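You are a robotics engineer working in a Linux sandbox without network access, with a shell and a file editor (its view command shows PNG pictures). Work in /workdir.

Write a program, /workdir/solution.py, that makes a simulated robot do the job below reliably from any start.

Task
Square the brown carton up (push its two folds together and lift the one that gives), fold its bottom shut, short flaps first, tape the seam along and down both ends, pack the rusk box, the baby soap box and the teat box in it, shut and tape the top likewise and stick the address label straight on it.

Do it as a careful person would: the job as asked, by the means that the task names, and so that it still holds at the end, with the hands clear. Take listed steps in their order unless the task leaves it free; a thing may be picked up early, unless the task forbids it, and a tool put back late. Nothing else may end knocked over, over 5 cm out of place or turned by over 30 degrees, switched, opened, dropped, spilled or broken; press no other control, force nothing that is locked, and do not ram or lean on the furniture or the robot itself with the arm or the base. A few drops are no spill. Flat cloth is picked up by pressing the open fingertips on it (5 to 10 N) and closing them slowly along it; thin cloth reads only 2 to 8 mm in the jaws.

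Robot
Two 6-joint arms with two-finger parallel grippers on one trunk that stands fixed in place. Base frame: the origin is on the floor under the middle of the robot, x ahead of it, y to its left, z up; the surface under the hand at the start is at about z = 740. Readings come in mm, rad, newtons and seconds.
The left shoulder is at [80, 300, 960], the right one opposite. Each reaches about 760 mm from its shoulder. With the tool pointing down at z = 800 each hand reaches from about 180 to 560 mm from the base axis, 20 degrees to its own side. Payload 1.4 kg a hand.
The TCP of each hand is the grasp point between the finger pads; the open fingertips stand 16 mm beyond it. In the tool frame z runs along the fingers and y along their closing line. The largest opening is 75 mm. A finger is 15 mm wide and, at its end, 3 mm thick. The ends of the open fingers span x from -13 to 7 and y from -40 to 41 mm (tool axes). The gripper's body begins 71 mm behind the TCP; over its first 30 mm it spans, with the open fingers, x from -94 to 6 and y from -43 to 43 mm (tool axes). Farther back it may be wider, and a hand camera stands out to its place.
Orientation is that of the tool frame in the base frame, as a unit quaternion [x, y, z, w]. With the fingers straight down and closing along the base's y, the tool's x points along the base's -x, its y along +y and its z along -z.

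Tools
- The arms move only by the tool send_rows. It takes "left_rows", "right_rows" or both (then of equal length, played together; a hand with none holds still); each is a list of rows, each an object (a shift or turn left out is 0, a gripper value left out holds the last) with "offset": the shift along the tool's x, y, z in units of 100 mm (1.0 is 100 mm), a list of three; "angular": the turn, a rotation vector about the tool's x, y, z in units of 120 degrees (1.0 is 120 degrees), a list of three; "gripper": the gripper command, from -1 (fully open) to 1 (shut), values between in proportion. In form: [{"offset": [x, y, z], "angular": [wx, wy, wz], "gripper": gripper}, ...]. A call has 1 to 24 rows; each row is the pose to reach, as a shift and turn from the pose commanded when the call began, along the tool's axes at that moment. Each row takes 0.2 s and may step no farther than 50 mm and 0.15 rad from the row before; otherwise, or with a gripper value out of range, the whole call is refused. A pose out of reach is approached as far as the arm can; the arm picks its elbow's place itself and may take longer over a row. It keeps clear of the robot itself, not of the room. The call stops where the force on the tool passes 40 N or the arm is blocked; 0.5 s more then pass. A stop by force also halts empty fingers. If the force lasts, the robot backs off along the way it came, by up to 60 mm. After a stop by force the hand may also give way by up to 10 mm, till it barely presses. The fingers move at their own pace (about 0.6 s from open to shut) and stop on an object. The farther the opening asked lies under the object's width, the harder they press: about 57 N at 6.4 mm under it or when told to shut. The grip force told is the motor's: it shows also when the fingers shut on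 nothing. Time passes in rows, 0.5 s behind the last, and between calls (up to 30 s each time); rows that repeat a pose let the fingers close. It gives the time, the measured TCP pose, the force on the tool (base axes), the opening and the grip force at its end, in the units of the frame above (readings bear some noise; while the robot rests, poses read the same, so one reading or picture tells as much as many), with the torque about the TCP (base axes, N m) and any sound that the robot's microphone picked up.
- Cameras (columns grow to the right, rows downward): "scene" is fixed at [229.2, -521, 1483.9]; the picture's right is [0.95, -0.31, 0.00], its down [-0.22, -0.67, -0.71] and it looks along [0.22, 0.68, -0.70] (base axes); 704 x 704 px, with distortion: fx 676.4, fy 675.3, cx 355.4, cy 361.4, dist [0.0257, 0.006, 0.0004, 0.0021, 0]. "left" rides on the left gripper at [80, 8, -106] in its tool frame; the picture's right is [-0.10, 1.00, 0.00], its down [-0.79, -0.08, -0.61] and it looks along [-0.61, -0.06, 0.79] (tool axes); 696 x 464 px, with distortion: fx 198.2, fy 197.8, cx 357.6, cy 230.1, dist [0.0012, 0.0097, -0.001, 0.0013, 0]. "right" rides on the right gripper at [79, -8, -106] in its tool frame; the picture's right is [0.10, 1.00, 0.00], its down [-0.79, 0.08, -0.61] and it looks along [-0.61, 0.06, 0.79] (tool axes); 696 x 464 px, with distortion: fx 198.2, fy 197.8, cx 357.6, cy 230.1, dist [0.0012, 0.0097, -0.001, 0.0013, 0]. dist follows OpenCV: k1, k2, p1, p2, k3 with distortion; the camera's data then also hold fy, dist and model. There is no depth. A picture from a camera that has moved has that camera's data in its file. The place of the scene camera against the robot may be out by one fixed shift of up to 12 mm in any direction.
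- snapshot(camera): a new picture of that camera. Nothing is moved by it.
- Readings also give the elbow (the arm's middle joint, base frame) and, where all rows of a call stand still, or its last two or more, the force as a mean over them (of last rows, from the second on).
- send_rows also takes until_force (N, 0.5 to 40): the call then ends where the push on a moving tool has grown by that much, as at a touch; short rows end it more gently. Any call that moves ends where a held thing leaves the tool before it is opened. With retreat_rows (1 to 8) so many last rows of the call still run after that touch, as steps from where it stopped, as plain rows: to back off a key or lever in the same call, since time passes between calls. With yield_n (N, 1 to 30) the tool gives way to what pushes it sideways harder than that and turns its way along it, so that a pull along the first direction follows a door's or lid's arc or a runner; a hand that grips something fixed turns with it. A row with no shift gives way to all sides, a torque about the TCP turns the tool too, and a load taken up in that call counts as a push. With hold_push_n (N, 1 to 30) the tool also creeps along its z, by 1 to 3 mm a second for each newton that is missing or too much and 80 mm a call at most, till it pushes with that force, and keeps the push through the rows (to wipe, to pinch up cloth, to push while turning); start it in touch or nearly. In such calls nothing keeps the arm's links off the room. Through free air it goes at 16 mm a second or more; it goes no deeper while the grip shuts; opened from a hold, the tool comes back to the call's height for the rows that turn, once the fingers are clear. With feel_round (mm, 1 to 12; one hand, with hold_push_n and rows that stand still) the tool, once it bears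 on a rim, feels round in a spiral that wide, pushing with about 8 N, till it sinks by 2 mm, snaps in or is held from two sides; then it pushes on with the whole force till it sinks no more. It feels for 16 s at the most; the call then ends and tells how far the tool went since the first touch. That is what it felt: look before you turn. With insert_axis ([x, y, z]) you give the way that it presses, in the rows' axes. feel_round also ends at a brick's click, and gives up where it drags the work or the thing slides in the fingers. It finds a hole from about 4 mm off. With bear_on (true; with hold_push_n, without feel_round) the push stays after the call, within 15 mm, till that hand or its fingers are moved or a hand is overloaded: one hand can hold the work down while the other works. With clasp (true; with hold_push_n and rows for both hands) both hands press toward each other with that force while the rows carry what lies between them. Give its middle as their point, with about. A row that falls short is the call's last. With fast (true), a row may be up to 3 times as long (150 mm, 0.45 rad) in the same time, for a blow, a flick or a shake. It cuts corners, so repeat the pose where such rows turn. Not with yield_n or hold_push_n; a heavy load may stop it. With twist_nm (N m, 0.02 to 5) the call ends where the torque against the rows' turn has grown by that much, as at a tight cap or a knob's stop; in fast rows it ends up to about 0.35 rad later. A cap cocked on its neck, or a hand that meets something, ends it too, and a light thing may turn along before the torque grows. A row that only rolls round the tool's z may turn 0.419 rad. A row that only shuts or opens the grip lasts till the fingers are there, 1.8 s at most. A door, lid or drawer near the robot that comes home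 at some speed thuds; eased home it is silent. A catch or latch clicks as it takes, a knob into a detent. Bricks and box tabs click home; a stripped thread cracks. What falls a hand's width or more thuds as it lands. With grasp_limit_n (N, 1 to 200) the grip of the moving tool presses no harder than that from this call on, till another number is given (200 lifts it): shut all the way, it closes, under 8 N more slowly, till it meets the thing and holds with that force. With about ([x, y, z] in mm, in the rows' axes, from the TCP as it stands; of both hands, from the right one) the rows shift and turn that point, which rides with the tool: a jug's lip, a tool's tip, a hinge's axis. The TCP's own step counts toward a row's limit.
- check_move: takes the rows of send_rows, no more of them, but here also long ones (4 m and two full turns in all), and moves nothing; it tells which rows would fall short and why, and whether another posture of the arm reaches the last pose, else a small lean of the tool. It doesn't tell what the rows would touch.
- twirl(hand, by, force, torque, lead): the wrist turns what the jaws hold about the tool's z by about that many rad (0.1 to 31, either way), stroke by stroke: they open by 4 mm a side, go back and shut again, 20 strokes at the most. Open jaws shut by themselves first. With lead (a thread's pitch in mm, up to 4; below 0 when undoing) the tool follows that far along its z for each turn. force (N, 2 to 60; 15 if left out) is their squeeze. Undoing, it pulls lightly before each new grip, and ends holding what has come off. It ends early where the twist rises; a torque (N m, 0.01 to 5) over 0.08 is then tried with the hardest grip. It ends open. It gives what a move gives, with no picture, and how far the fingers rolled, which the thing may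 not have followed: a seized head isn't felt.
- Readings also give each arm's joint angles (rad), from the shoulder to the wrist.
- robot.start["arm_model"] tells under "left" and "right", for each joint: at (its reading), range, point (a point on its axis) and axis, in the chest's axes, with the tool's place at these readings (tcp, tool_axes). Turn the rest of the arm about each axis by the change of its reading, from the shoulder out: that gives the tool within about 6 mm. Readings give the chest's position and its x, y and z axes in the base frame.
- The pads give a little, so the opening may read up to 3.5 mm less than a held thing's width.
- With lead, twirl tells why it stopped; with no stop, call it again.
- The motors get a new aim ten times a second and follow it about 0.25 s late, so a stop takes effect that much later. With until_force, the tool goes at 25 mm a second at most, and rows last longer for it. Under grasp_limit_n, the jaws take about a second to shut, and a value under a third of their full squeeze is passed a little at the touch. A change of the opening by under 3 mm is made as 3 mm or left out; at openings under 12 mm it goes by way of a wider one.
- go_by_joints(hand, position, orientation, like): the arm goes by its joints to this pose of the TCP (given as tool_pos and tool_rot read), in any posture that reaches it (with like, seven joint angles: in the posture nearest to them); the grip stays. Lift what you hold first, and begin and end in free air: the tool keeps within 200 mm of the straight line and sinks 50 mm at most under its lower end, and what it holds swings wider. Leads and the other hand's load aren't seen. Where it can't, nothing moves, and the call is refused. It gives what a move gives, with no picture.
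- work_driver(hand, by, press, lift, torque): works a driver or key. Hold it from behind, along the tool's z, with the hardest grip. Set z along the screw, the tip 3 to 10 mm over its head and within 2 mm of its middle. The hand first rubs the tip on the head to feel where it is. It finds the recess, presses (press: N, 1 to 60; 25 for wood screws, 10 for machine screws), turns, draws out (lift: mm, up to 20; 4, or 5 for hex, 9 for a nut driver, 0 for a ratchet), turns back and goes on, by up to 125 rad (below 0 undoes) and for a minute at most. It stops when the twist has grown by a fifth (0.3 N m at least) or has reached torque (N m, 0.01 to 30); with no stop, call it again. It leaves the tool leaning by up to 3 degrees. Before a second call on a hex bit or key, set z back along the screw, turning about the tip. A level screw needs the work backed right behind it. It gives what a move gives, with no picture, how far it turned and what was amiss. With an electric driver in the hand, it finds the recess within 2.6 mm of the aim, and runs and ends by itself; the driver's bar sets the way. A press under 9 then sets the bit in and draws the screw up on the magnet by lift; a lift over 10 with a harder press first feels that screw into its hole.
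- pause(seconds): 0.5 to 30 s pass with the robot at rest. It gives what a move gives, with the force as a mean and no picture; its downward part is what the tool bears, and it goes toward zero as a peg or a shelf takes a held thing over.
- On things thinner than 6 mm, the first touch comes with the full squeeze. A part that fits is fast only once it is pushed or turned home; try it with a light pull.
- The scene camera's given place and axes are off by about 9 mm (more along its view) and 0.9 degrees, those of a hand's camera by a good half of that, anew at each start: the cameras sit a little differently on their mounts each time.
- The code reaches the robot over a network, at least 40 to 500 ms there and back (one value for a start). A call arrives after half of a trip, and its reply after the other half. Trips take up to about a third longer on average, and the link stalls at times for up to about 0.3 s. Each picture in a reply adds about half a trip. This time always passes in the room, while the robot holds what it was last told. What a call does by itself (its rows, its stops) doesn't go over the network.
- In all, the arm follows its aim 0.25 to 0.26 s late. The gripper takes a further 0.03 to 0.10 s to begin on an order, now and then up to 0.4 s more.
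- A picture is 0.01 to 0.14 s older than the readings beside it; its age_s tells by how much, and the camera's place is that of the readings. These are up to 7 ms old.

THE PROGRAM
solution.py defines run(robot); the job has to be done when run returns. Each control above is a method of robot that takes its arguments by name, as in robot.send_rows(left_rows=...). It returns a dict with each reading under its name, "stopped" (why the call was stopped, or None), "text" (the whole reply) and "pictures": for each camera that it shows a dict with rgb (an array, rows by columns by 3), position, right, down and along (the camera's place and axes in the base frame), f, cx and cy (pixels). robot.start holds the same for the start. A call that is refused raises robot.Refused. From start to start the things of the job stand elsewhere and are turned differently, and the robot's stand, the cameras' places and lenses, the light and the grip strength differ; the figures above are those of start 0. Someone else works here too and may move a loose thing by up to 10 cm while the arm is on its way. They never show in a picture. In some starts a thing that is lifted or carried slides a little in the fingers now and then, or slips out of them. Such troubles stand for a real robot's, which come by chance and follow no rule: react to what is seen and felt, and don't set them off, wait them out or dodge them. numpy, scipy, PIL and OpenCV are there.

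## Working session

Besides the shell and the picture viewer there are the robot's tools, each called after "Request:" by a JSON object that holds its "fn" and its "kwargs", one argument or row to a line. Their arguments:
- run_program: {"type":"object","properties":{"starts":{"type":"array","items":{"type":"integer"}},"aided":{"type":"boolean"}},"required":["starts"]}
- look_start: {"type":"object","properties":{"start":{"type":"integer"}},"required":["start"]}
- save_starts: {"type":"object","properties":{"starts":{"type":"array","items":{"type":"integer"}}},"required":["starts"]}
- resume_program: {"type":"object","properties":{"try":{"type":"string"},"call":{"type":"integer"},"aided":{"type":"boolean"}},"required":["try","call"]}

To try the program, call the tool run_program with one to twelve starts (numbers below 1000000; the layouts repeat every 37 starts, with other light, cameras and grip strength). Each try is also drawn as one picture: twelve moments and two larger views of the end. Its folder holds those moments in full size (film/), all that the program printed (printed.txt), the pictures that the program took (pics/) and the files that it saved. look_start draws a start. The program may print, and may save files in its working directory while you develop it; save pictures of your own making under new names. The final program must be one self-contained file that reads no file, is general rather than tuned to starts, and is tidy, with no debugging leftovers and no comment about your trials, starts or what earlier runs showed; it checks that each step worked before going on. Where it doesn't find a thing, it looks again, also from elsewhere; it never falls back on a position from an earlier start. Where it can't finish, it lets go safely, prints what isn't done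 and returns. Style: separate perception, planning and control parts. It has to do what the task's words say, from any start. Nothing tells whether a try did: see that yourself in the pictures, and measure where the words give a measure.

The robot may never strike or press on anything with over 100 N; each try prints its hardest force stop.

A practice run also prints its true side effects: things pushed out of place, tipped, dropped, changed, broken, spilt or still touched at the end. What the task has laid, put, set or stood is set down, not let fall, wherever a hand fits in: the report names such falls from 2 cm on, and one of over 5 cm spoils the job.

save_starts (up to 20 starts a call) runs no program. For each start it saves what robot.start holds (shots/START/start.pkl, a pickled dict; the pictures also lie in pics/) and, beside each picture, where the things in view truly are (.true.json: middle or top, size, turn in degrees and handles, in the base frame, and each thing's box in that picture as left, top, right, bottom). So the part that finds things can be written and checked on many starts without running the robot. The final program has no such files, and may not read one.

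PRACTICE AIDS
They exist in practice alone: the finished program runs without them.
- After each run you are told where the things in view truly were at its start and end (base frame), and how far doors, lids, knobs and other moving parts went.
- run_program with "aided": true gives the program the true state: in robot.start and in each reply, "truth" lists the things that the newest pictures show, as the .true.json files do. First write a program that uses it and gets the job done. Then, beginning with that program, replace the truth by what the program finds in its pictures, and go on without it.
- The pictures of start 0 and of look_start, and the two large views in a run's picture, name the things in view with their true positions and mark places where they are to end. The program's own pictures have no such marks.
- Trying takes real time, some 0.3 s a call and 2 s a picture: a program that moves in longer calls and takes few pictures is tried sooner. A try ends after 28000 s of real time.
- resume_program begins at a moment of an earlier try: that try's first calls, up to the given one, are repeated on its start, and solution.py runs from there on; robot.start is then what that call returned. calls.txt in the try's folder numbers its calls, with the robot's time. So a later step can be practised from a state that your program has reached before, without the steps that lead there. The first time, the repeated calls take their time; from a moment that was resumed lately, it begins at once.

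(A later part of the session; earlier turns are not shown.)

```bash
cd /workdir && sed -n 1368,1418p solution.py; sed -n 1495,1672p solution.py
```

```text
def wall_touch(point, normal, lean, slant):
    """Shut fingertips on an upright wall, slanted only about the tool's x so that their pads bear.

    The hand comes from above, leaning away from the robot by 'lean'.
    """
    away = np.cross(normal, Z) * np.sign(normal[1])
    up = Z * cosd(lean) + away * sind(lean)
    return put(point + 2 * normal, frame(-normal * cosd(slant) - up * sind(slant), Z * sind(lean) - away * cosd(lean)))


BALANCE = -10 * Z                       # the centre of mass of the carton with one end shut


def wall_touches(C, normal):
    """Ways to touch a long wall abreast of the centre of mass, so that the carton does not swing; in the carton's frame."""
    point = app(C, BALANCE + normal * (HALF_WIDTH + CARD))
    return [inv(C) @ wall_touch(point, C[:3, :3] @ normal, lean, slant) for lean in range(-70, 71, 7) for slant in (36, 45, 54)]


def tumbled(spot, height, deg):
    """The upside-down carton over a spot, its middle at this height, rolled away from the robot by deg."""
    return shadow(spot) @ pose(Z * height, rot(Y, deg))


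def tumbling(spot, stages):
    """Poses for these heights and angles; on its side the carton is kept farther out, where the arms have more room."""
    return [tumbled(spot @ pose(10 * sind(deg) * X), height, deg) for height, deg in stages]


def way_onto_wall(spot, C, lift):
    clear = max(165 + lift, 200)
    stages = (clear, 30), (205, 60), (178, 85), (END + 22, 90), (END - 3, 90)
    lifted = [raised(C, height) for height in range(20, lift + 1, 35)]
    return [*lifted, between(lifted[-1], tumbled(spot, clear, 15), 0.6), *tumbling(spot, stages)]


def way_upright(spot, C):
    stages = (END + 26, 90), (152, 120), (131, 150), (80, 180), (TOP - 1, 180)
    return [raised(C, 12), *tumbling(spot, stages)]


def settled(C, quarters):
    """How the carton on these ways comes to rest after so many quarter turns."""
    return tumbled(pose(C[:3, 3], rot(Z, heading(C[:3, 1]) - 90)), (HALF_HEIGHT + FLAP, END, TOP)[quarters], 90 * quarters)


FLOOR = 2 * CARD + 0.5 - TOP
BERTHS = {"rusk box": (20, -38, 0, -18), "baby soap box": (10, 32, 0, 9), "teat box": (20, -29, 40, -9)}     # x, y, height, tilt

TAPE_CUT = [(seam_path(TAPE_END)[0] + shift, -55) for shift in ((-22, -5, 15), (-45, -55, 110))]
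# Where the tape has to be, with the hand that can look there and the surface's normal.
TAPE_LINES = ((LEFT, ((-105, 0, TOP), (105, 0, TOP)), Z),
              (LEFT, ((-END, 0, TOP - 10), (-END, 0, TOP - 32)), -X),
              (RIGHT, ((END, 0, TOP - 10), (END, 0, TOP - 32)), X))


# ---------------------------------------- planning: where the work is done

def best_on_grid(middle, margins, enough, shifts, turns):
    """The place round a middle one that leaves most room, up to enough; margins(place) yields distances to spare."""
    def cost(change):
        return np.linalg.norm(change * (1, 1, 1, 3, 3, 3)) / 30

    best, place = -np.inf, middle
    for change in sorted(np.array([(x, y, 0, 0, 0, turn) for x in shifts for y in shifts for turn in turns]), key=cost):
        least, T = enough, nudged(middle, change)
        if least - cost(change) <= best:
            break
        for spare in margins(T):
            least = min(least, spare)
            if least - cost(change) <= best:
                break
        else:
            best, place = least - cost(change), T
    return place


def best_place(handiest, margins, enough=12, turns=range(-45, 46, 5)):
    rough = best_on_grid(handiest, margins, enough, range(-150, 151, 15), turns)
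    return best_on_grid(rough, margins, enough, range(-12, 13, 4), (0,))


def best_touch(hand, touches, way, blocks, enough=np.inf):
    """Of the ways to touch the carton, the first that leaves the arm enough room, or most, while the carton goes this way."""
    return max(touches, key=lambda T: min(margin(hand, [C @ T for C in way], blocks, opening=0), enough))


def bulk(C):
    """The space that the standing carton takes."""
    return block(raised(shadow(C), 125), (2 * END, 2 * (HALF_WIDTH + CARD), 250))


def shut_block(C):
    return block(C, (2 * END, 2 * (HALF_WIDTH + CARD), 2 * TOP))


def opening_space(F):
    """The space that the flat carton needs to be opened."""
    return block(F @ pose((0, -65, 80)), (2 * (HALF_HEIGHT + FLAP), 400, 160))


class Layout:
    """The places for the stages of the job, each as near to where the arms work best as this room allows."""

    def __init__(self, room):
        self.room, self.gun_found = room, room.things["gun"][0]
        self.fixed = {name: b for name, b in room.things.items() if name not in (*GOODS, "gun", "table")}
        self.fixed["label"] = block(room.things["label"][0], (*SIZES["label"][:2], 20))
        self.flat = footing(room.carton)
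        if not self.can_open(self.flat):
            self.flat = best_place(pose((400, -45, TABLE)), self.opening_margins, 16)
        self.packing = best_place(carton_pose((360, -42), 185, False), self.packing_margins)
        self.bottom = best_place(carton_pose((435, -45), 138, True), self.turning_margins)
        self.standing = best_place(self.bottom, self.standing_margins)
        self.top = best_place(carton_pose((465, -72), 138, False), self.closing_margins)
        self.reserved = {"standing": bulk(self.standing), "bottom": bulk(self.bottom), "packing": bulk(self.packing)}
        self.gun_rest = best_place(pose((400, -440, self.gun_found[2, 3]), rot(Z, -95)), self.gun_margins, 20)
        self.gun_home = best_place(self.gun_found, self.home_margins, 18)

    def on_table(self, T, length, width):
        """How far a rectangle lies inside the table's front edge."""
        return app(inv(self.fixed["label"][0]) @ T, rectangle(0, length, width))[:, 0].min() - TABLE_EDGE

    def can_open(self, F):
        return distance(opening_space(F), {"stand": self.fixed["stand"]}) > 12 and abs(heading(F[:3, 0])) < 25

    def opening_margins(self, F):
        C = lying_pose(F, 90)
        yield self.on_table(F, 64, 220)
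        yield distance(opening_space(F), self.fixed)
        yield margin(RIGHT, [fold_lift(F, 0, 40), fold_lift(F, 90), fold_lift(F, 138)], self.fixed)
        yield margin(LEFT, [fold_stop(F, 3, 0), backed(roof_hook(C, 0), 45), roof_hook(C, TIPPED)], self.fixed)

    def packing_margins(self, C):
        yield self.on_table(C, 70, 70)
        yield distance(bulk(C), self.fixed)

    def standing_margins(self, C):
        yield distance(bulk(C), self.fixed) - 12
        yield margin(LEFT, [backed(roof_pinch(C), 45), near_short_pinch(C, -4)], self.fixed)
        way = way_onto_top(lying_pose(self.flat, 90), C)
        yield margin(LEFT, [*map(roof_pinch, way[2:])], self.fixed) + 6
        swept = dict(enumerate(panel for stage in way for panel in Carton(stage, True).panels()))
        yield from (distance(self.fixed[name], swept) for name in ("feeder", "label"))

    def closing_margins(self, C):
        yield self.on_table(C, 170, 110)
        yield distance(bulk(C), self.fixed) - 12
        rollers = [(seam_path(s)[0], seam_nose(s)) for s in (-128, -40, 105, TAPE_END)] + [TAPE_STANDOFF, *TAPE_CUT]
        yield margin(RIGHT, [gun_at(C, *roller) @ GUN_WORK_GRIP for roller in rollers], self.fixed, load_balls("gun", GUN_WORK_GRIP))
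        left_arm = arm_balls(LEFT, joints(LEFT, side_hold(C)), hand_balls(0))[0][0]
        yield cdist([app(gun_at(C, *roller), GUN_BUTT) for roller in rollers], left_arm).min() - 62
        pinches = [long_pinch(C, "far long", HANDED_OVER), long_pinch(C, "near long", 80)]
        yield margin(LEFT, [*pinches, backed(pinches[0], 36), near_short_pinch(C, -10), near_short_push(C, 163), side_hold(C)], self.fixed)
        yield margin(RIGHT, [far_short_pinch(C, 10), far_short_fork(C, 90), far_long_press(C, 45, 45)], self.fixed)

    def way_to_packing(self, C):
        """The carton goes there low, unless it has to pass over the feeder."""
        free = min(distance(bulk(between(C, self.packing, f)), self.fixed) for f in (0.15, 0.3, 0.5)) > 15
        return way_onto_wall(self.packing, C, 20 if free else 90)

    def turning_margins(self, C):
        yield from self.closing_margins(C)
        way = [C @ pose(-20 * Y), *self.way_to_packing(C)]
        yield max(margin(RIGHT, [stage @ T for stage in way], self.fixed) for T in wall_touches(C, -Y))

    def labelling_margins(self, C):
        L, S, shut = self.fixed["label"][0], C @ LABEL_SPOT, shut_block(C)
        yield self.on_table(C, 170, 110)
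        yield distance(shut, self.fixed) + 15
        yield margin(LEFT, [label_pinch(L), backed(label_pinch(L), 50), *peeling_way(L)], {"carton": shut}, opening=46)
        yield margin(LEFT, [label_hold(S, 100), label_hold(S, 9), backed(label_hold(S, 9), 90)], self.fixed)
        yield margin(RIGHT, [label_dab(S @ pose(-50 * Y), 100, 60), label_dab(S, -45)], self.fixed)

    def gun_margins(self, G):
        yield self.on_table(G, *SIZES["gun"][:2])
        yield distance(block(G, SIZES["gun"]), {**self.fixed, **self.reserved, "top": bulk(self.top)})
        yield margin(RIGHT, [raised(G @ grip, height) for grip in (GUN_CARRY_GRIP, GUN_WORK_GRIP) for height in (0, 80)], self.fixed)

    def room_by_stand(self, T):
        return margin(RIGHT, [raised(T, height) for height in (0, 20, 40, 60)], {"stand": self.fixed["stand"]}, opening=GUN_JAWS)

    def home_margins(self, G):
        shift, turn = gap(G, self.gun_found)
        yield 50 - max(shift, 130 * turn)
        yield self.room_by_stand(G @ GUN_CARRY_GRIP)

    def is_in_the_way(self, name):
        return distance(self.room.things[name], {**self.reserved, "flat": opening_space(self.flat)}) < 6

    def aside(self, held):
        """A place out of the way for the box in the left hand, if possible one that an upright hand reaches."""
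        def margins(T):
            yield 3 * self.on_table(T, *size[:2]) + 30
            yield distance(block(T, size), {**things, **self.reserved, "flat": opening_space(self.flat)})
            grip = inv(T) @ eased(LEFT, T @ held.grip)
            yield 25 - 60 * gap(grip, held.grip)[1]
            yield self.room_to_grip(held.name, T, grip)

        size, things = GOODS[held.name], self.room.blocks(but=("table",))
        return best_place(pose((600, 260, held.origin[2, 3]), held.origin[:3, :3]), margins, 15)

    def room_to_grip(self, name, T, grip):
        return margin(LEFT, [T @ grip, eased(LEFT, backed(T @ grip, 80))], self.room.blocks(but=(name, "table")), opening=75)

    def best_grip(self, name, T):
        """The left hand's grip on a box at T, with the fingers as upright as there is room for."""
        def worth(angles):
            room = self.room_to_grip(name, T, box_grip(GOODS[name], *angles))
            return min(room, 8) + min(room, 25) / 8 - abs(angles[1]) / 8 - abs(angles[2]) / 3

        return box_grip(GOODS[name], *max(product((0, 180), (0, -6, 6), (0, -4, 4)), key=worth))

    def in_the_open(self, name):
        """A place with room to grip a box, and where to bear on the box to slide it there without rolling it over."""
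        def margins(T):
            yield 3 * self.on_table(T, *size[:2])
            yield from (distance(block(between(start, T, f), size), things) / f for f in (1, 0.6, 0.3))
            yield max(self.room_to_grip(name, T, box_grip(size, turn)) for turn in (0, 180))

        size, start, things = GOODS[name], self.room.things[name][0], self.room.blocks(but=(name, "table"))
        goal = best_place(start, margins, 18, turns=(0,))
        return goal, Z * size[2] / 2 - 8 * unit(app(inv(start), goal[:3, 3]) + X)


# ---------------------------------------------------- the steps of the job
```

```bash
cd /workdir && sed -n 1673,1790p solution.py; grep -n "def " solution.py | sed -n '/Job/,$p' | head -0; awk 'NR>=1673 && /def /{print NR": "$0}' solution.py
```

```text
class Job:
    def __init__(self, robot):
        self.room = Room()
        self.arms = Arms(robot, self.room)
        self.eyes = Eyes(self.arms)
        self.layout, self.is_retry = None, False

    def approach(self, hand, name, standoff, jaws, spread=LOOSE):
        """Takes a hand near a thing and looks again from there, since the thing may have been moved meanwhile."""
        for _ in range(3):
            before = self.eyes.pose_of(name)
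            self.arms.travel(hand, standoff(), jaws)
            if near(before, self.eyes.find(name, hand, spread, here=True), 15, 0.15):
                self.arms.travel(hand, standoff(), jaws)
                return
        raise Trouble(f"the {name} does not stay in its place")

    def reach_for(self, hand, name, grip, back, jaws, spread=LOOSE):
        """Brings a hand along its fingers to the pose grip() at a thing; where the thing is gone by then, it begins anew."""
        last = np.eye(4)
        for _ in range(3):
            self.approach(hand, name, lambda: eased(hand, backed(grip(), back)), jaws, spread)
            standoff, T = self.arms.aim[hand], grip()
            self.arms.line(hand, T, step=12)
            if near(last, T, 8, 0.08) or self.eyes.is_in_place(name, hand, spread):
                return T
            self.arms.line(hand, standoff, step=12)
            last = T
        raise Trouble(f"the {name} does not stay in its place")

    def shut_on(self, hand, what, width, tolerance, force=200):
        self.arms.grip(hand, 0, grasp_limit_n=force)
        if abs(self.arms.opening[hand] - width) > tolerance:
            raise Trouble(f"the jaws did not get the {what}")

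    def take_gun(self, grip):
        """Grips the tape gun; close to the robot's stand the hand leans away from it, and the gun rights itself in the jaws."""
        def leaning_grip():
            poses = [self.eyes.pose_of("gun") @ pose(grip[:3, 3], rot(X, roll) @ grip[:3, :3]) for roll in range(0, 22, 3)]
            return max(poses, key=lambda T: min(self.layout.room_by_stand(T), 17))

        T = self.reach_for(RIGHT, "gun", leaning_grip, 82, GUN_JAWS)
        self.shut_on(RIGHT, "tape gun", 22, 4 + 26 * abs(T[2, 1]))
        self.arms.take_up(RIGHT, "gun", grip)

    def let_go(self, hand, place):
        held = self.arms.held.pop(hand)
        self.room.place(held.name, place)
        self.arms.grip(hand, max(self.arms.opening[hand] + 8, GUN_JAWS))

    def set_down(self, hand, place):
        arms, name, T = self.arms, self.arms.held[hand].name, eased(hand, place @ self.arms.held[hand].grip)
        arms.travel(hand, eased(hand, raised(T, 55)), step=25, turn=0.12)
        arms.lower(hand, T)
        self.let_go(hand, place)
        arms.line(hand, eased(hand, backed(arms.aim[hand], 80)), step=15)
        if not near(self.eyes.find(name, hand, here=True), place, 25, 0.25):
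            raise Trouble(f"the {name} does not lie where it was put")

    def withdraw_hands(self):
        """Takes both hands out of touch, and on out of the way of flaps that spring up after them."""
        for hand in HANDS[::-1]:
            with suppress(Trouble):
                self.arms.withdraw(hand)
        if self.room.carton and self.room.carton.would_spring():
            self.room.carton.let_spring()
            self.withdraw_hands()

    def back_off(self):
        """Takes the hands clear of the work and puts back what they carry, or notes where it fell."""
        arms = self.arms
        for hand in HANDS:
            if hand in arms.held and arms.opening[hand] < arms.held[hand].width - 6:
                lost = arms.held.pop(hand)
                self.room.lay_out(lost.name, shadow(arms.read[hand] @ inv(lost.grip)))
        self.withdraw_hands()
        for hand in sorted(HANDS[::-1], key=arms.held.__contains__) * 2:
            with suppress(Trouble):
                if hand in arms.held and arms.held[hand].name != "label":
                    self.set_down(hand, arms.held[hand].origin)
                arms.park(hand)

    def attempt(self, what, step):
        """Does a step, beginning it anew after a trouble; tells whether it was done."""
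        for count in range(4):
            self.is_retry = count > 0
            try:
                step()
                return True
            except Trouble as trouble:
                print(f"Trying to {what}: {trouble}")
                self.back_off()
        return False

    def raise_fold(self, F, angles, effort=1.0):
        """Leads the right fold along its arc; tells how far the fingertips lag behind, in the axes of F."""
        arms, way = self.arms, [fold_lift(F, deg) for deg in angles]
        arms.line(RIGHT, [arms.leaning(RIGHT, T, [(effort * fold_load(F, deg), tip_of(T))]) for deg, T in zip(angles, way)], step=7)
        return (tip_of(way[-1]) - tip_of(arms.read[RIGHT])) @ F[:3, :3]

    def open_folds(self, F):
        """Pushes the folds together and lifts the right one till the layers part; tells where the carton proved to be."""
        arms, height = self.arms, -5
        F = raised(F, arms.feel_down(RIGHT, fold_lift(F, 0, 14, -1)) + 1)
        for effort in np.linspace(1.2, 1.4, 9):
            G = raised(F, height)
            arms.settle(RIGHT, fold_lift(G, 2, 10))
            lag = self.raise_fold(G, (2,), effort)[1]
            if lag > -26:
                G = G @ pose(-Y * (lag + 7))
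                lag = self.raise_fold(G, (2, 10, 20), effort)[1]
                if lag > -22:
                    lag = self.raise_fold(G, (28, 36), effort)[1]
                if -15 < lag < 3:
                    return G
                arms.line(RIGHT, [fold_lift(G, deg) for deg in (20, 10, 4)], step=8)
            arms.line(RIGHT, fold_lift(G, 2, 14), step=8)
            # Fingertips set too low lift both layers and are held back; set too high, they run on over the fold.
1674:     def __init__(self, robot):
1680:     def approach(self, hand, name, standoff, jaws, spread=LOOSE):
1690:     def reach_for(self, hand, name, grip, back, jaws, spread=LOOSE):
1703:     def shut_on(self, hand, what, width, tolerance, force=200):
1708:     def take_gun(self, grip):
1710:         def leaning_grip():
1718:     def let_go(self, hand, place):
1723:     def set_down(self, hand, place):
1732:     def withdraw_hands(self):
1741:     def back_off(self):
1755:     def attempt(self, what, step):
1767:     def raise_fold(self, F, angles, effort=1.0):
1773:     def open_folds(self, F):
1794:     def bar_left_fold(self, F):
1806:     def feeder_overlap(self):
1811:     def drag(self, name, goal, points, force):
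1828:     def slide(self, name, goal, is_fine, points, force, spread=LOOSE):
1837:     def make_room(self):
1839:         def has_room(C):
1853:     def find_ajar(self):
1858:     def push_back(self):
1869:     def square_up(self):
1900:     def stand_on_top(self):
1916:     def hold_far_short_flap(self, goal, drag):
1927:     def carry(self, goal):
1936:     def pinch(self, hand, T, opening=50):
1942:     def push_flap(self, hand, side, push, angles, held_at):
1954:     def fold_near_short_flap(self):
1965:     def fold_far_flaps(self):
1983:     def roll_long_flap(self, side, goal):
1991:     def leave_long_flap(self, side):
1996:     def press(self, hand, T, force, **pace):
1999:     def hand_over_far_long_flap(self):
2007:     def pinch_near_long_flap(self):
2016:     def fold_near_long_flap(self):
2028:     def hold_seam(self):
2040:     def gun_aim(self, roller, nose, force=np.zeros(3)):
2047:     def roller_place(self):
2050:     def roll_tape(self, stops):
2065:     def roll_over_edge(self, s):
2078:     def bring_gun(self):
2090:     def tape_seam(self):
2110:     def tumble(self, way):
2115:         def aim(hand, C, out, push=0):
2138:     def find_tumbled(self):
2150:     def turn_over(self):
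2167:     def pick(self, name):
2169:         def checked_grip():
2175:         def has_room(T):
2189:     def stow(self, name):
2199:     def pack(self, name):
2205:     def fold_end(self):
2229:     def is_taped(self):
2237:     def tape_end(self):
2247:     def peel_label(self):
2255:     def take_label(self):
2257:         def has_room(C):
2271:     def lay_label(self):
2286:     def stick_label(self):
2302:     def move_gun(self, goal):
2308:     def survey(self):
2313: def steps_of(job):
2330: def run(robot):
```

```bash
cd /workdir && sed -n 1794,1852p solution.py; sed -n 2108,2338p solution.py
```

```text
    def bar_left_fold(self, F):
        """Sets the left fingertips against the fold, first nudging the flat carton away from the feeder; tells its place."""
        arms = self.arms
        arms.travel(LEFT, eased(LEFT, fold_stop(F, 10, 50, 0)), jaws=0)
        F = raised(F, arms.feel_down(LEFT, fold_stop(F, 10, 0, 0)))
        arms.line(LEFT, [fold_stop(F, 10, 2, 0), fold_stop(F, -max(self.feeder_overlap(), 8), 2, 0)], step=6)
        F = F @ pose(Y * (F[:3, 1] @ (tip_of(arms.read[LEFT]) - tip_of(fold_stop(F, 0, 0, 0)))))
        stop = fold_stop(F, 3, 0)
        arms.line(LEFT, [fold_stop(F, 5, 8, 0), fold_stop(F, 4, 10), raised(stop, -2)], step=6)
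        arms.line(LEFT, arms.leaning(LEFT, stop, [(F[:3, :3] @ (0, -8, -11), tip_of(stop))]), step=6)
        return raised(F, TABLE - F[2, 3])

    def feeder_overlap(self):
        """How far the flat carton has to go from the feeder for the left hand to lean between them."""
        aside = app(inv(footing(self.room.carton)), self.room.things["feeder"][0][:3, 3])[1]
        return np.clip(92 + HALF_LENGTH + FEEDER[1] / 2 - aside, 0, 27) * (aside > HALF_LENGTH)

    def drag(self, name, goal, points, force):
        """Fingertips press on a thing, each hand's at its point, and take it over the table toward a goal."""
        arms, start, blocks, aims = self.arms, self.eyes.pose_of(name), self.room.blocks(but=(name, "table")), {}
        way = [between(start, goal, f) for f in np.linspace(0, 1, 6)]
        touches = {hand: best_touch(hand, pad_touches(hand, goal, point), [raised(start, 35), *way], blocks, 20)
                   for hand, point in points.items()}
        for hand, T in touches.items():
            arms.travel(hand, eased(hand, raised(start @ T, 35)), jaws=0)
        for hand, T in touches.items():
            higher = arms.feel_down(hand, start @ T, step=3)
            path = [raised(G @ T, higher) for G in way]
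            pull = 0.45 * unit(tip_of(path[-1]) - tip_of(path[0]))
            aims[hand] = [arms.leaning(hand, U, [(force * (pull * (U is not path[0]) - Z), tip_of(U))]) for U in path]
        arms.lines(aims, step=8, turn=0.06)
        self.room.place(name, goal)
        arms.lines({hand: [arms.read[hand], eased(hand, raised(arms.read[hand], 50))] for hand in points}, step=10)

    def slide(self, name, goal, is_fine, points, force, spread=LOOSE):
        """Drags a thing toward a goal till it is seen in a place that is fine."""
        for _ in range(4):
            self.drag(name, goal, points, force)
            self.arms.park(RIGHT)
            if is_fine(self.eyes.find(name, LEFT, spread)):
                return
        raise Trouble(f"the {name} does not slide into its place")

    def make_room(self):
        """Moves aside the boxes that lie where the carton is to go, and brings the carton to where it can be opened."""
        def has_room(C):
            F = C @ inv(lying_pose(np.eye(4), 2))
            return layout.can_open(F) and min(layout.opening_margins(F)) > 0

        layout = self.layout
        for name in filter(layout.is_in_the_way, GOODS):
            self.arms.park(RIGHT)
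            self.pick(name)
            self.set_down(LEFT, layout.aside(self.arms.held[LEFT]))
        if not layout.can_open(footing(self.room.carton)):
            self.arms.park(RIGHT)
            self.eyes.find("carton", LEFT)
            self.slide("carton", lying_pose(layout.flat, 2), has_room, FLAT_POINTS, 9)

        arms.line(LEFT, side_hold(C, 40), step=10)

    def tumble(self, way):
        """Clasps the carton's long walls between the fingertips and takes it along way(its pose)."""
        arms, carton, slack, gaps = self.arms, self.room.carton, 0.0, []
        normals = {hand: SIDE[hand] * Y for hand in HANDS}

        def aim(hand, C, out, push=0):
            T = C @ moved(touches[hand], normals[hand] * out)
            return arms.leaning(hand, T, [(-push * C[:3, :3] @ normals[hand], tip_of(T))])

        for _ in range(3):
            before = carton.pose
            touches = {hand: best_touch(hand, wall_touches(before, n), [before @ pose(20 * n), *way(before)],
                                        self.room.blocks(but=("carton",))) for hand, n in normals.items()}
            for hand in HANDS[::-1]:
                self.approach(hand, "carton", lambda: aim(hand, carton.pose, 20), 0, SHUT)
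            if near(before, carton.pose, 12, 0.1):
                break
        arms.lines({hand: aim(hand, carton.pose, 2) for hand in HANDS}, step=8)
        for C in [carton.pose] * 2 + way(carton.pose):
            arms.lines({hand: aim(hand, C, slack, 9) for hand in HANDS}, step=10, turn=0.1)
            gaps.append(np.mean([normals[hand] @ (tip_of(inv(C) @ arms.read[hand]) - tip_of(touches[hand])) for hand in HANDS]))
            slack += 0.7 * (gaps[-1] - slack)
            carton.pose = C
            if gaps[-1] < max(gaps[0] - 6, -15):
                raise Trouble("the carton is not between the hands")
        arms.lines({hand: aim(hand, C, slack + 2) for hand in HANDS}, step=4)
        arms.lines({hand: aim(hand, C, 22) for hand in HANDS}, step=10)

    def find_tumbled(self):
        """Finds how far the carton has been turned; upside down it has the same outline as upright, but tape on top."""
        carton = self.room.carton
        for _ in range(3):
            before = carton.pose
            self.eyes.tell_apart([(settled(before, quarters), 0.0) for quarters in range(3)])
            if near(before, carton.pose, 40, 0.3):
                break
        if abs(carton.pose[2, 2]) > 0.5:
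            carton.pose = settled(carton.pose, 0)
            carton.pose = settled(carton.pose, 0 if self.eyes.sees_tape(*TAPE_LINES[0]) else 2)

    def turn_over(self):
        """Two quarter turns, by way of the far short wall onto the taped bottom."""
        carton, onto_bottom = self.room.carton, partial(way_upright, self.layout.packing)
        if self.is_retry:
            self.find_tumbled()
        if carton.pose[2, 2] > 0.5:
            self.tumble(self.layout.way_to_packing)
            carton.pose = settled(carton.pose, 1)
            self.eyes.find("carton", RIGHT, SHUT)
        if carton.pose[2, 2] > -0.5:
            self.tumble(onto_bottom)
        elif not near(carton.pose, onto_bottom(carton.pose)[-1], 40, 0.3):
            self.tumble(lambda C: [raised(C, 25), *onto_bottom(C)[-2:]])
        carton.pose = settled(carton.pose, 2)
        self.arms.park(RIGHT)
        self.room.carton = Carton(self.eyes.find("carton", LEFT, SHUT) @ pose((0, 0, 0), rot(Y, 180)), False)

    def pick(self, name):
        """Lifts a box, first sliding it out where it is hemmed in or too far for an upright hand."""
        def checked_grip():
            T = self.eyes.pose_of(name)
            if not near(T, place, 16, 0.1) and layout.room_to_grip(name, T, grip) < 0:
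                raise Trouble(f"the {name} has been moved to where the fingers have no room")
            return T @ grip

        def has_room(T):
            return layout.room_to_grip(name, T, layout.best_grip(name, T)) > (1 if self.is_retry else 4)

        layout, size = self.layout, GOODS[name]
        if not has_room(self.eyes.pose_of(name)) and not has_room(self.eyes.find(name, LEFT)):
            goal, point = layout.in_the_open(name)
            self.slide(name, goal, has_room, {LEFT: point}, 8)
        place = self.eyes.pose_of(name)
        grip = layout.best_grip(name, place)
        self.reach_for(LEFT, name, checked_grip, 82, 75)
        self.shut_on(LEFT, name, size[1] - 1, 4 + size[2] * abs(grip[2, 1]), force=10)
        self.arms.take_up(LEFT, name, grip)
        self.arms.lift(LEFT, 80)

    def stow(self, name):
        """Sets the held box down in the carton."""
        arms, carton, way = self.arms, self.room.carton, stowing_way(name)
        self.reach_for(LEFT, "carton", lambda: eased(LEFT, carton.pose @ way[0]), 42, None, OPEN)
        way = [arms.aim[LEFT]] + [eased(LEFT, carton.pose @ T) for T in way[1:]]
        arms.line(LEFT, way[1:-1], step=15)
        arms.lower(LEFT, way[-1])
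        self.let_go(LEFT, carton.pose @ berth(name))
        arms.line(LEFT, way[::-1] + [eased(LEFT, raised(way[0], 42))], step=15)

    def pack(self, name):
        self.pick(name)
        self.stow(name)
        if (abs(inv(self.room.carton.pose) @ self.eyes.find(name, LEFT, here=True))[:2, 3] > (HALF_LENGTH, HALF_WIDTH)).any():
            raise Trouble(f"the {name} is not in the carton")

    def fold_end(self):
        """Folds the flaps that are not folded yet."""
        carton = self.room.carton
        goal = self.layout.bottom if carton.other_end_open else self.layout.top
        for name in () if carton.other_end_open else GOODS:
            self.room.take_out(name)
        carton.flaps.update(carton.creased)
        for hand in (RIGHT, LEFT, RIGHT) if self.is_retry else (RIGHT,):
            self.arms.park(OTHER[hand])
            self.eyes.find("carton", hand, BENT if self.is_retry else OPEN)
        if carton.flaps["far short"] < FOLDED:
            near_is_open = carton.flaps["near short"] < FOLDED
            self.hold_far_short_flap(goal, not (carton.other_end_open and near_is_open))
            if near_is_open:
                self.carry(goal)
                self.fold_near_short_flap()
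        if carton.flaps["far long"] < 20:
            self.fold_far_flaps()
        else:
            carton.let_spring()
            self.pinch(LEFT, long_pinch(carton.pose, "far long", carton.flaps["far long"]), 40)
        self.hand_over_far_long_flap()
        self.fold_near_long_flap()

    def is_taped(self):
        self.eyes.find("carton", LEFT, SHUT)
        for hand, line, normal in TAPE_LINES:
            self.arms.park(OTHER[hand])
            if not self.eyes.sees_tape(hand, line, normal):
                return False
        return True

    def tape_end(self):
        if self.room.carton.taped and self.is_taped():
            return
        self.hold_seam()
        self.bring_gun()
        self.tape_seam()
        self.set_down(RIGHT, self.layout.gun_rest)
        if not self.is_taped():
            raise Trouble("the tape does not cover the seam and both ends")

    def peel_label(self):
        """After a stop it keeps hold and draws again, more slowly, since the glue has the fingers already."""
        way = peeling_way(self.eyes.pose_of("label"))
        try:
            self.arms.line(LEFT, way, step=7)
        except Trouble:
            self.arms.line(LEFT, way, step=3)

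    def take_label(self):
        """Peels the label off its feeder, first sliding the carton out of the hand's way."""
        def has_room(C):
            return min(self.layout.labelling_margins(C)) > 5

        arms, C = self.arms, self.room.carton.pose
        arms.park(RIGHT)
        if not has_room(C):
            self.slide("carton", best_place(C, self.layout.labelling_margins, 25), has_room, LID_POINTS, 10, SHUT)
        self.reach_for(LEFT, "label", lambda: label_pinch(self.eyes.pose_of("label")), 50, 46)
        self.shut_on(LEFT, "label", 0, 2)
        self.peel_label()
        if self.eyes.looks_white("label", LEFT):
            raise Trouble("the label did not come off its feeder")
        arms.take_up(LEFT, "label", LABEL_GRIP)

    def lay_label(self):
        """Lays the label down from its free end, where the right fingertips pin it while the left ones let go."""
        arms, carton = self.arms, self.room.carton
        for _ in range(2):
            self.approach(RIGHT, "carton", lambda: label_dab(carton.pose @ LABEL_SPOT @ pose(-50 * Y), 100, 60), 0, SHUT)
            S = carton.pose @ LABEL_SPOT
            arms.travel(LEFT, label_hold(S, 100))
        del arms.held[LEFT]
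        arms.line(LEFT, [label_hold(S, height) for height in (66, 50, 30, 14, 9)], step=6)
        arms.line(RIGHT, label_dab(S, 45, 15))
        self.press(RIGHT, label_dab(S, 45), 6)
        arms.grip(LEFT, 14)
        arms.line(LEFT, [S @ pose(shift) @ LABEL_GRIP for shift in ((-19, 0, 9), (-60, 0, 14), (-80, 0, 60))], step=6)
        arms.park(LEFT)

    def stick_label(self):
        """Lays the label on the carton and dabs it on all over."""
        arms, carton = self.arms, self.room.carton
        if LEFT in arms.held:
            self.lay_label()
        else:
            self.approach(RIGHT, "carton", lambda: label_dab(carton.pose @ LABEL_SPOT, 25, 60), 50, SHUT)
        S = carton.pose @ LABEL_SPOT
        for x in (25, 0, -25, -45):
            arms.line(RIGHT, [raised(arms.read[RIGHT], 14), label_dab(S, x, 14)], jaws=50)
            self.press(RIGHT, label_dab(S, x), 7)
        arms.line(RIGHT, label_dab(S, 0, 70))
        self.room.place("stuck label", S)
        if not near(self.eyes.find("stuck label", RIGHT), S, 30, 0.15):
            raise Trouble("the label is not straight on its spot")

    def move_gun(self, goal):
        self.take_gun(GUN_CARRY_GRIP)
        self.arms.lift(RIGHT, 55)
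        self.set_down(RIGHT, goal)
        self.arms.park(RIGHT)

    def survey(self):
        self.eyes.survey(3 if self.is_retry else 1)
        self.layout = Layout(self.room)


def steps_of(job):
    return {"find the things": job.survey,
            "make room": job.make_room,
            "square the carton up": job.square_up,
            "stand it on its top": job.stand_on_top,
            "fetch the tape gun": lambda: job.move_gun(job.layout.gun_rest),
            "fold the bottom": job.fold_end,
            "tape the bottom": job.tape_end,
            "turn the carton over": job.turn_over,
            **{f"pack the {name}": partial(job.pack, name) for name in GOODS},
            "fold the top": job.fold_end,
            "tape the top": job.tape_end,
            "take the label": job.take_label,
            "stick the label on": job.stick_label,
            "put the tape gun back": lambda: job.move_gun(job.layout.gun_home)}


def run(robot):
    job = Job(robot)
    to_do = steps_of(job)
    for what in list(to_do):
        if not job.attempt(what, to_do[what]):
            print("Not done: " + ", ".join(to_do))
            return
        del to_do[what]
    print("The carton is packed, taped and labelled.")
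```

```bash
cd /workdir && ls runs/153_start657120 runs/153_start657120/film; ls runs/153_start657120/pics | tail -40; cat dev/harness.py | head -120; cat trial.py
```

```text
runs/153_start657120:
calls.txt
film
film.png
pics
printed.txt
solution.py

runs/153_start657120/film:
00_0s.png
01_23s.png
02_70s.png
03_96s.png
04_127s.png
05_165s.png
06_206s.png
07_258s.png
08_320s.png
09_398s.png
10_492s.png
11_606s.png
257_left.json
257_left.png
261_left.json
261_left.png
264_left.json
264_left.png
267_right.json
267_right.png
270_right.json
270_right.png
281_left.json
281_left.png
284_left.json
284_left.png
286_left.json
286_left.png
289_left.json
289_left.png
291_left.json
291_left.png
300_left.json
300_left.png
304_left.json
304_left.png
307_left.json
307_left.png
308_left.json
308_left.png
310_left.json
310_left.png
320_left.json
320_left.png
323_left.json
323_left.png
326_left.json
326_left.png
330_left.json
330_left.png
332_left.json
332_left.png
# ---- development harness (not part of the final program)
import os, sys, pickle, builtins, traceback
DRY = os.getcwd().startswith('/tmp/dry')
np.set_printoptions(precision=1, suppress=True, linewidth=200)
LOG = open('log.txt', 'w'); CALLS = open('who.txt', 'w')
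def log(*a): builtins.print(*a, file=LOG, flush=True)
def ints(v): return str(np.round(v).astype(int).tolist()).replace(' ', '')
class Spy:
    def __init__(s, robot, n): s.r = robot; s.n = n; s.start = s.last = robot.start; s.Refused = robot.Refused; s.truth = {}; s.keep(robot.start)
    def keep(s, r):
        s.last = r; s.t = r.get('t', s.__dict__.get('t', 0))
        s.now = {t['name'].replace('brown carton ', ''): t for t in r.get('truth') or []}
        for k, t in s.now.items(): s.truth[k] = dict(t, t=s.t)
        return r
    def __getattr__(s, name):
        def call(**k):
            job = s.__dict__.get('job')
            if job and not DRY: os.makedirs('st', exist_ok=True); pickle.dump(state_of(job), open(f'st/{s.n}.pkl', 'wb'))
            s.n += 1; r = s.keep(getattr(s.r, name)(**k)); f = sys._getframe(); who = []
            while f:
                if isinstance(f.f_locals.get('self'), Job) or f.f_code.co_name == 'trial': who.append(f'{f.f_code.co_name}:{f.f_lineno}')
                f = f.f_back
            builtins.print(s.n, f'{s.t:.0f}', name, *who[:2], r.get('stopped') or '', *[l for l in r.get('text', '').split('\n') if l.startswith('heard')], file=CALLS, flush=True)
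            return r
        return call
def shot(job, cam, name):
    p = job.arms.picture(cam); a = job.arms
    if not DRY:
        pickle.dump(dict(p, read=dict(a.reading), opening=dict(a.opening), truth=a.robot.now), open(name + '.pkl', 'wb')); cv2.imwrite(name + '.png', p['rgb'][:, :, ::-1])
    return p
def true_carton(T, guess):
    if not ('left wall' in T and 'right wall' in T):
        c = T.get('brown carton')
        if not c: return None
        d = toward(c['yaw']); d = d * np.sign(d @ guess[:3, 0]); n = np.cross(Z, d); m = np.array(c['centre'])
        return pose(m + n * 76.75 * np.sign(n @ (guess[:3, 3] - m)), frame(Z, d))
    a, c = [np.array(T[k]['centre']) for k in ('left wall', 'right wall')]; d = toward(T['brown carton']['yaw']) if 'brown carton' in T else unit((c - a) * [1, 1, 0])
    return pose((a + c) / 2, frame(Z, d * np.sign(d @ guess[:3, 0])))
def note(job, tag='', snap=None, cam='scene'):
    a = job.arms; s = a.robot
    if snap: shot(job, cam, snap)
    T = s.now; ab = lambda k: ''.join(w[0] for w in k.split()[:2]); out = []
    if DRY: T = {}
    for h in HANDS:
        F = a.push(h); e = tip_of(a.read[h]) - tip_of(a.aim[h])
        if np.linalg.norm(e) > 3: out.append(f'{h[0].upper()}e{ints(e)}F{ints(F)}')
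    out += [f'w{a.opening[h]:.1f}' for h in HANDS if 'pinch' in str(tag)]
    out += [f"{ab(k)}={T[k]['now']:.0f}" for k in sorted(T) if ('flap' in k and abs(T[k]['now']) > 3) or k == 'left wall']
    c = T.get('brown carton')
    if c and job.room.carton and c['tilt'] > 60:
        C = job.room.carton.pose; D = true_carton(T, C)
        out.append(f"d{ints(app(inv(C), D[:3, 3]))} {wrap(facing(D) - facing(C)):.1f}deg t{c['tilt']}")
    elif c: out.append(f"{ints(c['centre'])} y{c['yaw']:.0f} t{c['tilt']}")
    log(f'[{s.t:.0f}] {tag}', *out, *a.heard[getattr(a, 'told', 0):]); a.told = len(a.heard)
def gun_note(job, w):
    a = job.arms; C = job.room.carton.pose; G = a.read[RIGHT] @ inv(a.held[RIGHT].grip); t = a.robot.now.get('blue tape gun')
    c = a.robot.now.get('brown carton'); log(f'[{a.robot.t:.0f}] {w} roller{ints(app(inv(C) @ G, ROLLER))} n{np.degrees(np.arctan2(-G[:3, 0] @ C[:3, 0], -G[2, 0])):.0f}', ints(C[:3, :3].T @ (t['centre'] - G[:3, 3])) if t else '', 'd' + ints(app(inv(C), true_carton(a.robot.now, C)[:3, 3])) if c else '', *[l[7:] for l in a.heard[getattr(a, 'told', 0):]]); a.told = len(a.heard)
TN = {'stuck label': 'address label', 'label': 'address label', 'gun': 'blue tape gun', 'carton': 'brown carton'}
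def vision_miss(eyes, name, T):
    if name != 'carton':
        t = T.get(TN.get(name, name)); C = eyes.pose_of(name)
        return t and f"{ints(C[:3, 3] - t['centre'])}{wrap(heading(C[:3, 0]) - t['yaw'] + 90 * ('label' in name), 180):.0f}"
    P = np.array([b[0][:3, 3] for b in eyes.room.carton.panels()]); e = {}
    for k, t in T.items():
        if k == 'brown carton' or 'wall' in k or 'flap' in k:
            Q = P[::3] if 'flap' not in k else np.delete(P, slice(0, 12, 3), 0); d = Q - t['centre']; e[k] = d[np.linalg.norm(d, axis=1).argmin()]
    if e: m = np.median([*e.values()], 0); return f"{ints(m)}~{max(np.linalg.norm(v - m) for v in e.values()):.0f}"
def sight_note(eyes, view, name, fits): eyes.fits.append([100 * f[2] for f in fits])
_sight = Eyes.sight
def noted_sight(eyes, views, name, span=0, turn=0, scatter=1, least=0):
    if DRY: return True
    r = eyes.arms.robot; eyes.fits = []
    for view in views: pickle.dump(dict(state_of(r.job), view={k: v for k, v in vars(view).items() if k not in ('rgb', 'tone')}, truth=view.truth, args=(name, span, turn)), open(f'v/{view.n}_{name[:4]}{span or ""}.pkl', 'wb'))
    ok = _sight(eyes, views, name, span, turn, scatter, least); f = sys._getframe()
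    while (not isinstance(f.f_locals.get('self'), Job) or f.f_code.co_name in ('reach_for', 'approach', 'pinch')) and f.f_code.co_name not in ('trial', 'survey'): f = f.f_back
    c = eyes.room.carton
    if span: log(f'@{view.n} {f.f_code.co_name} {view.hand[0]} {name[:4]}', ints(eyes.fits[0] if len(views) == 1 else [max(q) for q in eyes.fits]), vision_miss(eyes, name, r.now if len(views) == 1 else r.truth) if ok else 'NO', ints([c.skew, *c.flaps.values()]) if name == 'carton' and len(views) == 1 else '')
    return ok
def place_note(eyes, name, hand, q, ch):
    r = eyes.arms.robot; f = sys._getframe()
    while not isinstance(f.f_locals.get('self'), Job) or f.f_code.co_name in ('reach_for', 'pinch'): f = f.f_back
    if not DRY: log(f'@{r.n} glance {f.f_code.co_name} {hand[0]} {name[:4]}', ints(eyes.fits[-1]), ints(ch[:2]), vision_miss(eyes, name, r.now))
Eyes.fits = []
_view = Eyes.view
def noted_view(eyes, hand, target):
    v = _view(eyes, hand, target); r = eyes.arms.robot; v.n, v.truth = r.n, r.now
    if not DRY: os.makedirs('v', exist_ok=True); cv2.imwrite(f'v/{r.n}.png', v.rgb[:, :, ::-1])
    return v
Eyes.view = noted_view
Eyes.sight = noted_sight
def state_of(job):
    d = {k: v for k, v in job.__dict__.items() if k not in ('room', 'arms', 'eyes')}
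    if d.get('layout'): d['layout'] = {k: v for k, v in vars(d['layout']).items() if k != 'room'}
    return dict(job=d, things=job.room.things, carton=job.room.carton and job.room.carton.__dict__, aim=job.arms.aim, bias=job.arms.bias, held=job.arms.held, command=job.arms.command, errors={h: c.errors for h, c in job.arms.calibration.items()}, doubt=job.eyes.doubt)
def mark(job, name):
    n = job.arms.robot.n; log(f'== {name}: call {n} t {job.arms.robot.t:.0f}')
    pickle.dump(state_of(job), open(f'state_{n}.pkl', 'wb'))
def restore(job, st):
    job.__dict__.update(st['job']); job.room.things = st['things']; a = job.arms
    if st['job'].get('layout'): job.layout = Layout.__new__(Layout); vars(job.layout).update(st['job']['layout'], room=job.room)
    if st['carton']: job.room.carton = Carton(None, 0); job.room.carton.__dict__.update(st['carton'])
    a.bias, a.held, a.command = st['bias'], st.get('held', {}), dict(st.get('command', st['aim']))
    for h in HANDS: a.recalibrate(h, Calibration(h, st['errors'][h]) if 'errors' in st else a.calibration[h])
    if 'doubt' in st: job.eyes.doubt = st['doubt']
def begin(robot, run=None, call=0):
    job = Job(Spy(robot, call))
    f = f'/workdir/runs/{run}/state_{call}.pkl'; job.arms.robot.job = job
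    if not os.path.exists(f): f = f'/workdir/runs/{run}/st/{call}.pkl'
    if run and os.path.exists(f):
        restore(job, pickle.load(open(f, 'rb')))
    if DRY:
        if run: job.arms.robot.r.T = dict(job.arms.command); job.arms.read = dict(job.arms.aim)
        play = job.arms.play
        def checked(paths, jaws=None, **k):
            a = job.arms; n = max(map(len, paths.values())); w = {}; m = 9; keep = dict(a.read)
            for i in range(n):
                a.read.update({h: p[min(i, len(p) - 1)] for h, p in paths.items()})
                for h in paths:
                    op = dict(a.opening)
                    if (jaws or {}).get(h) is not None and i > 2: a.opening[h] = jaws[h]
def trial(robot): stages(begin(robot), "find", "fold the bottom")
```

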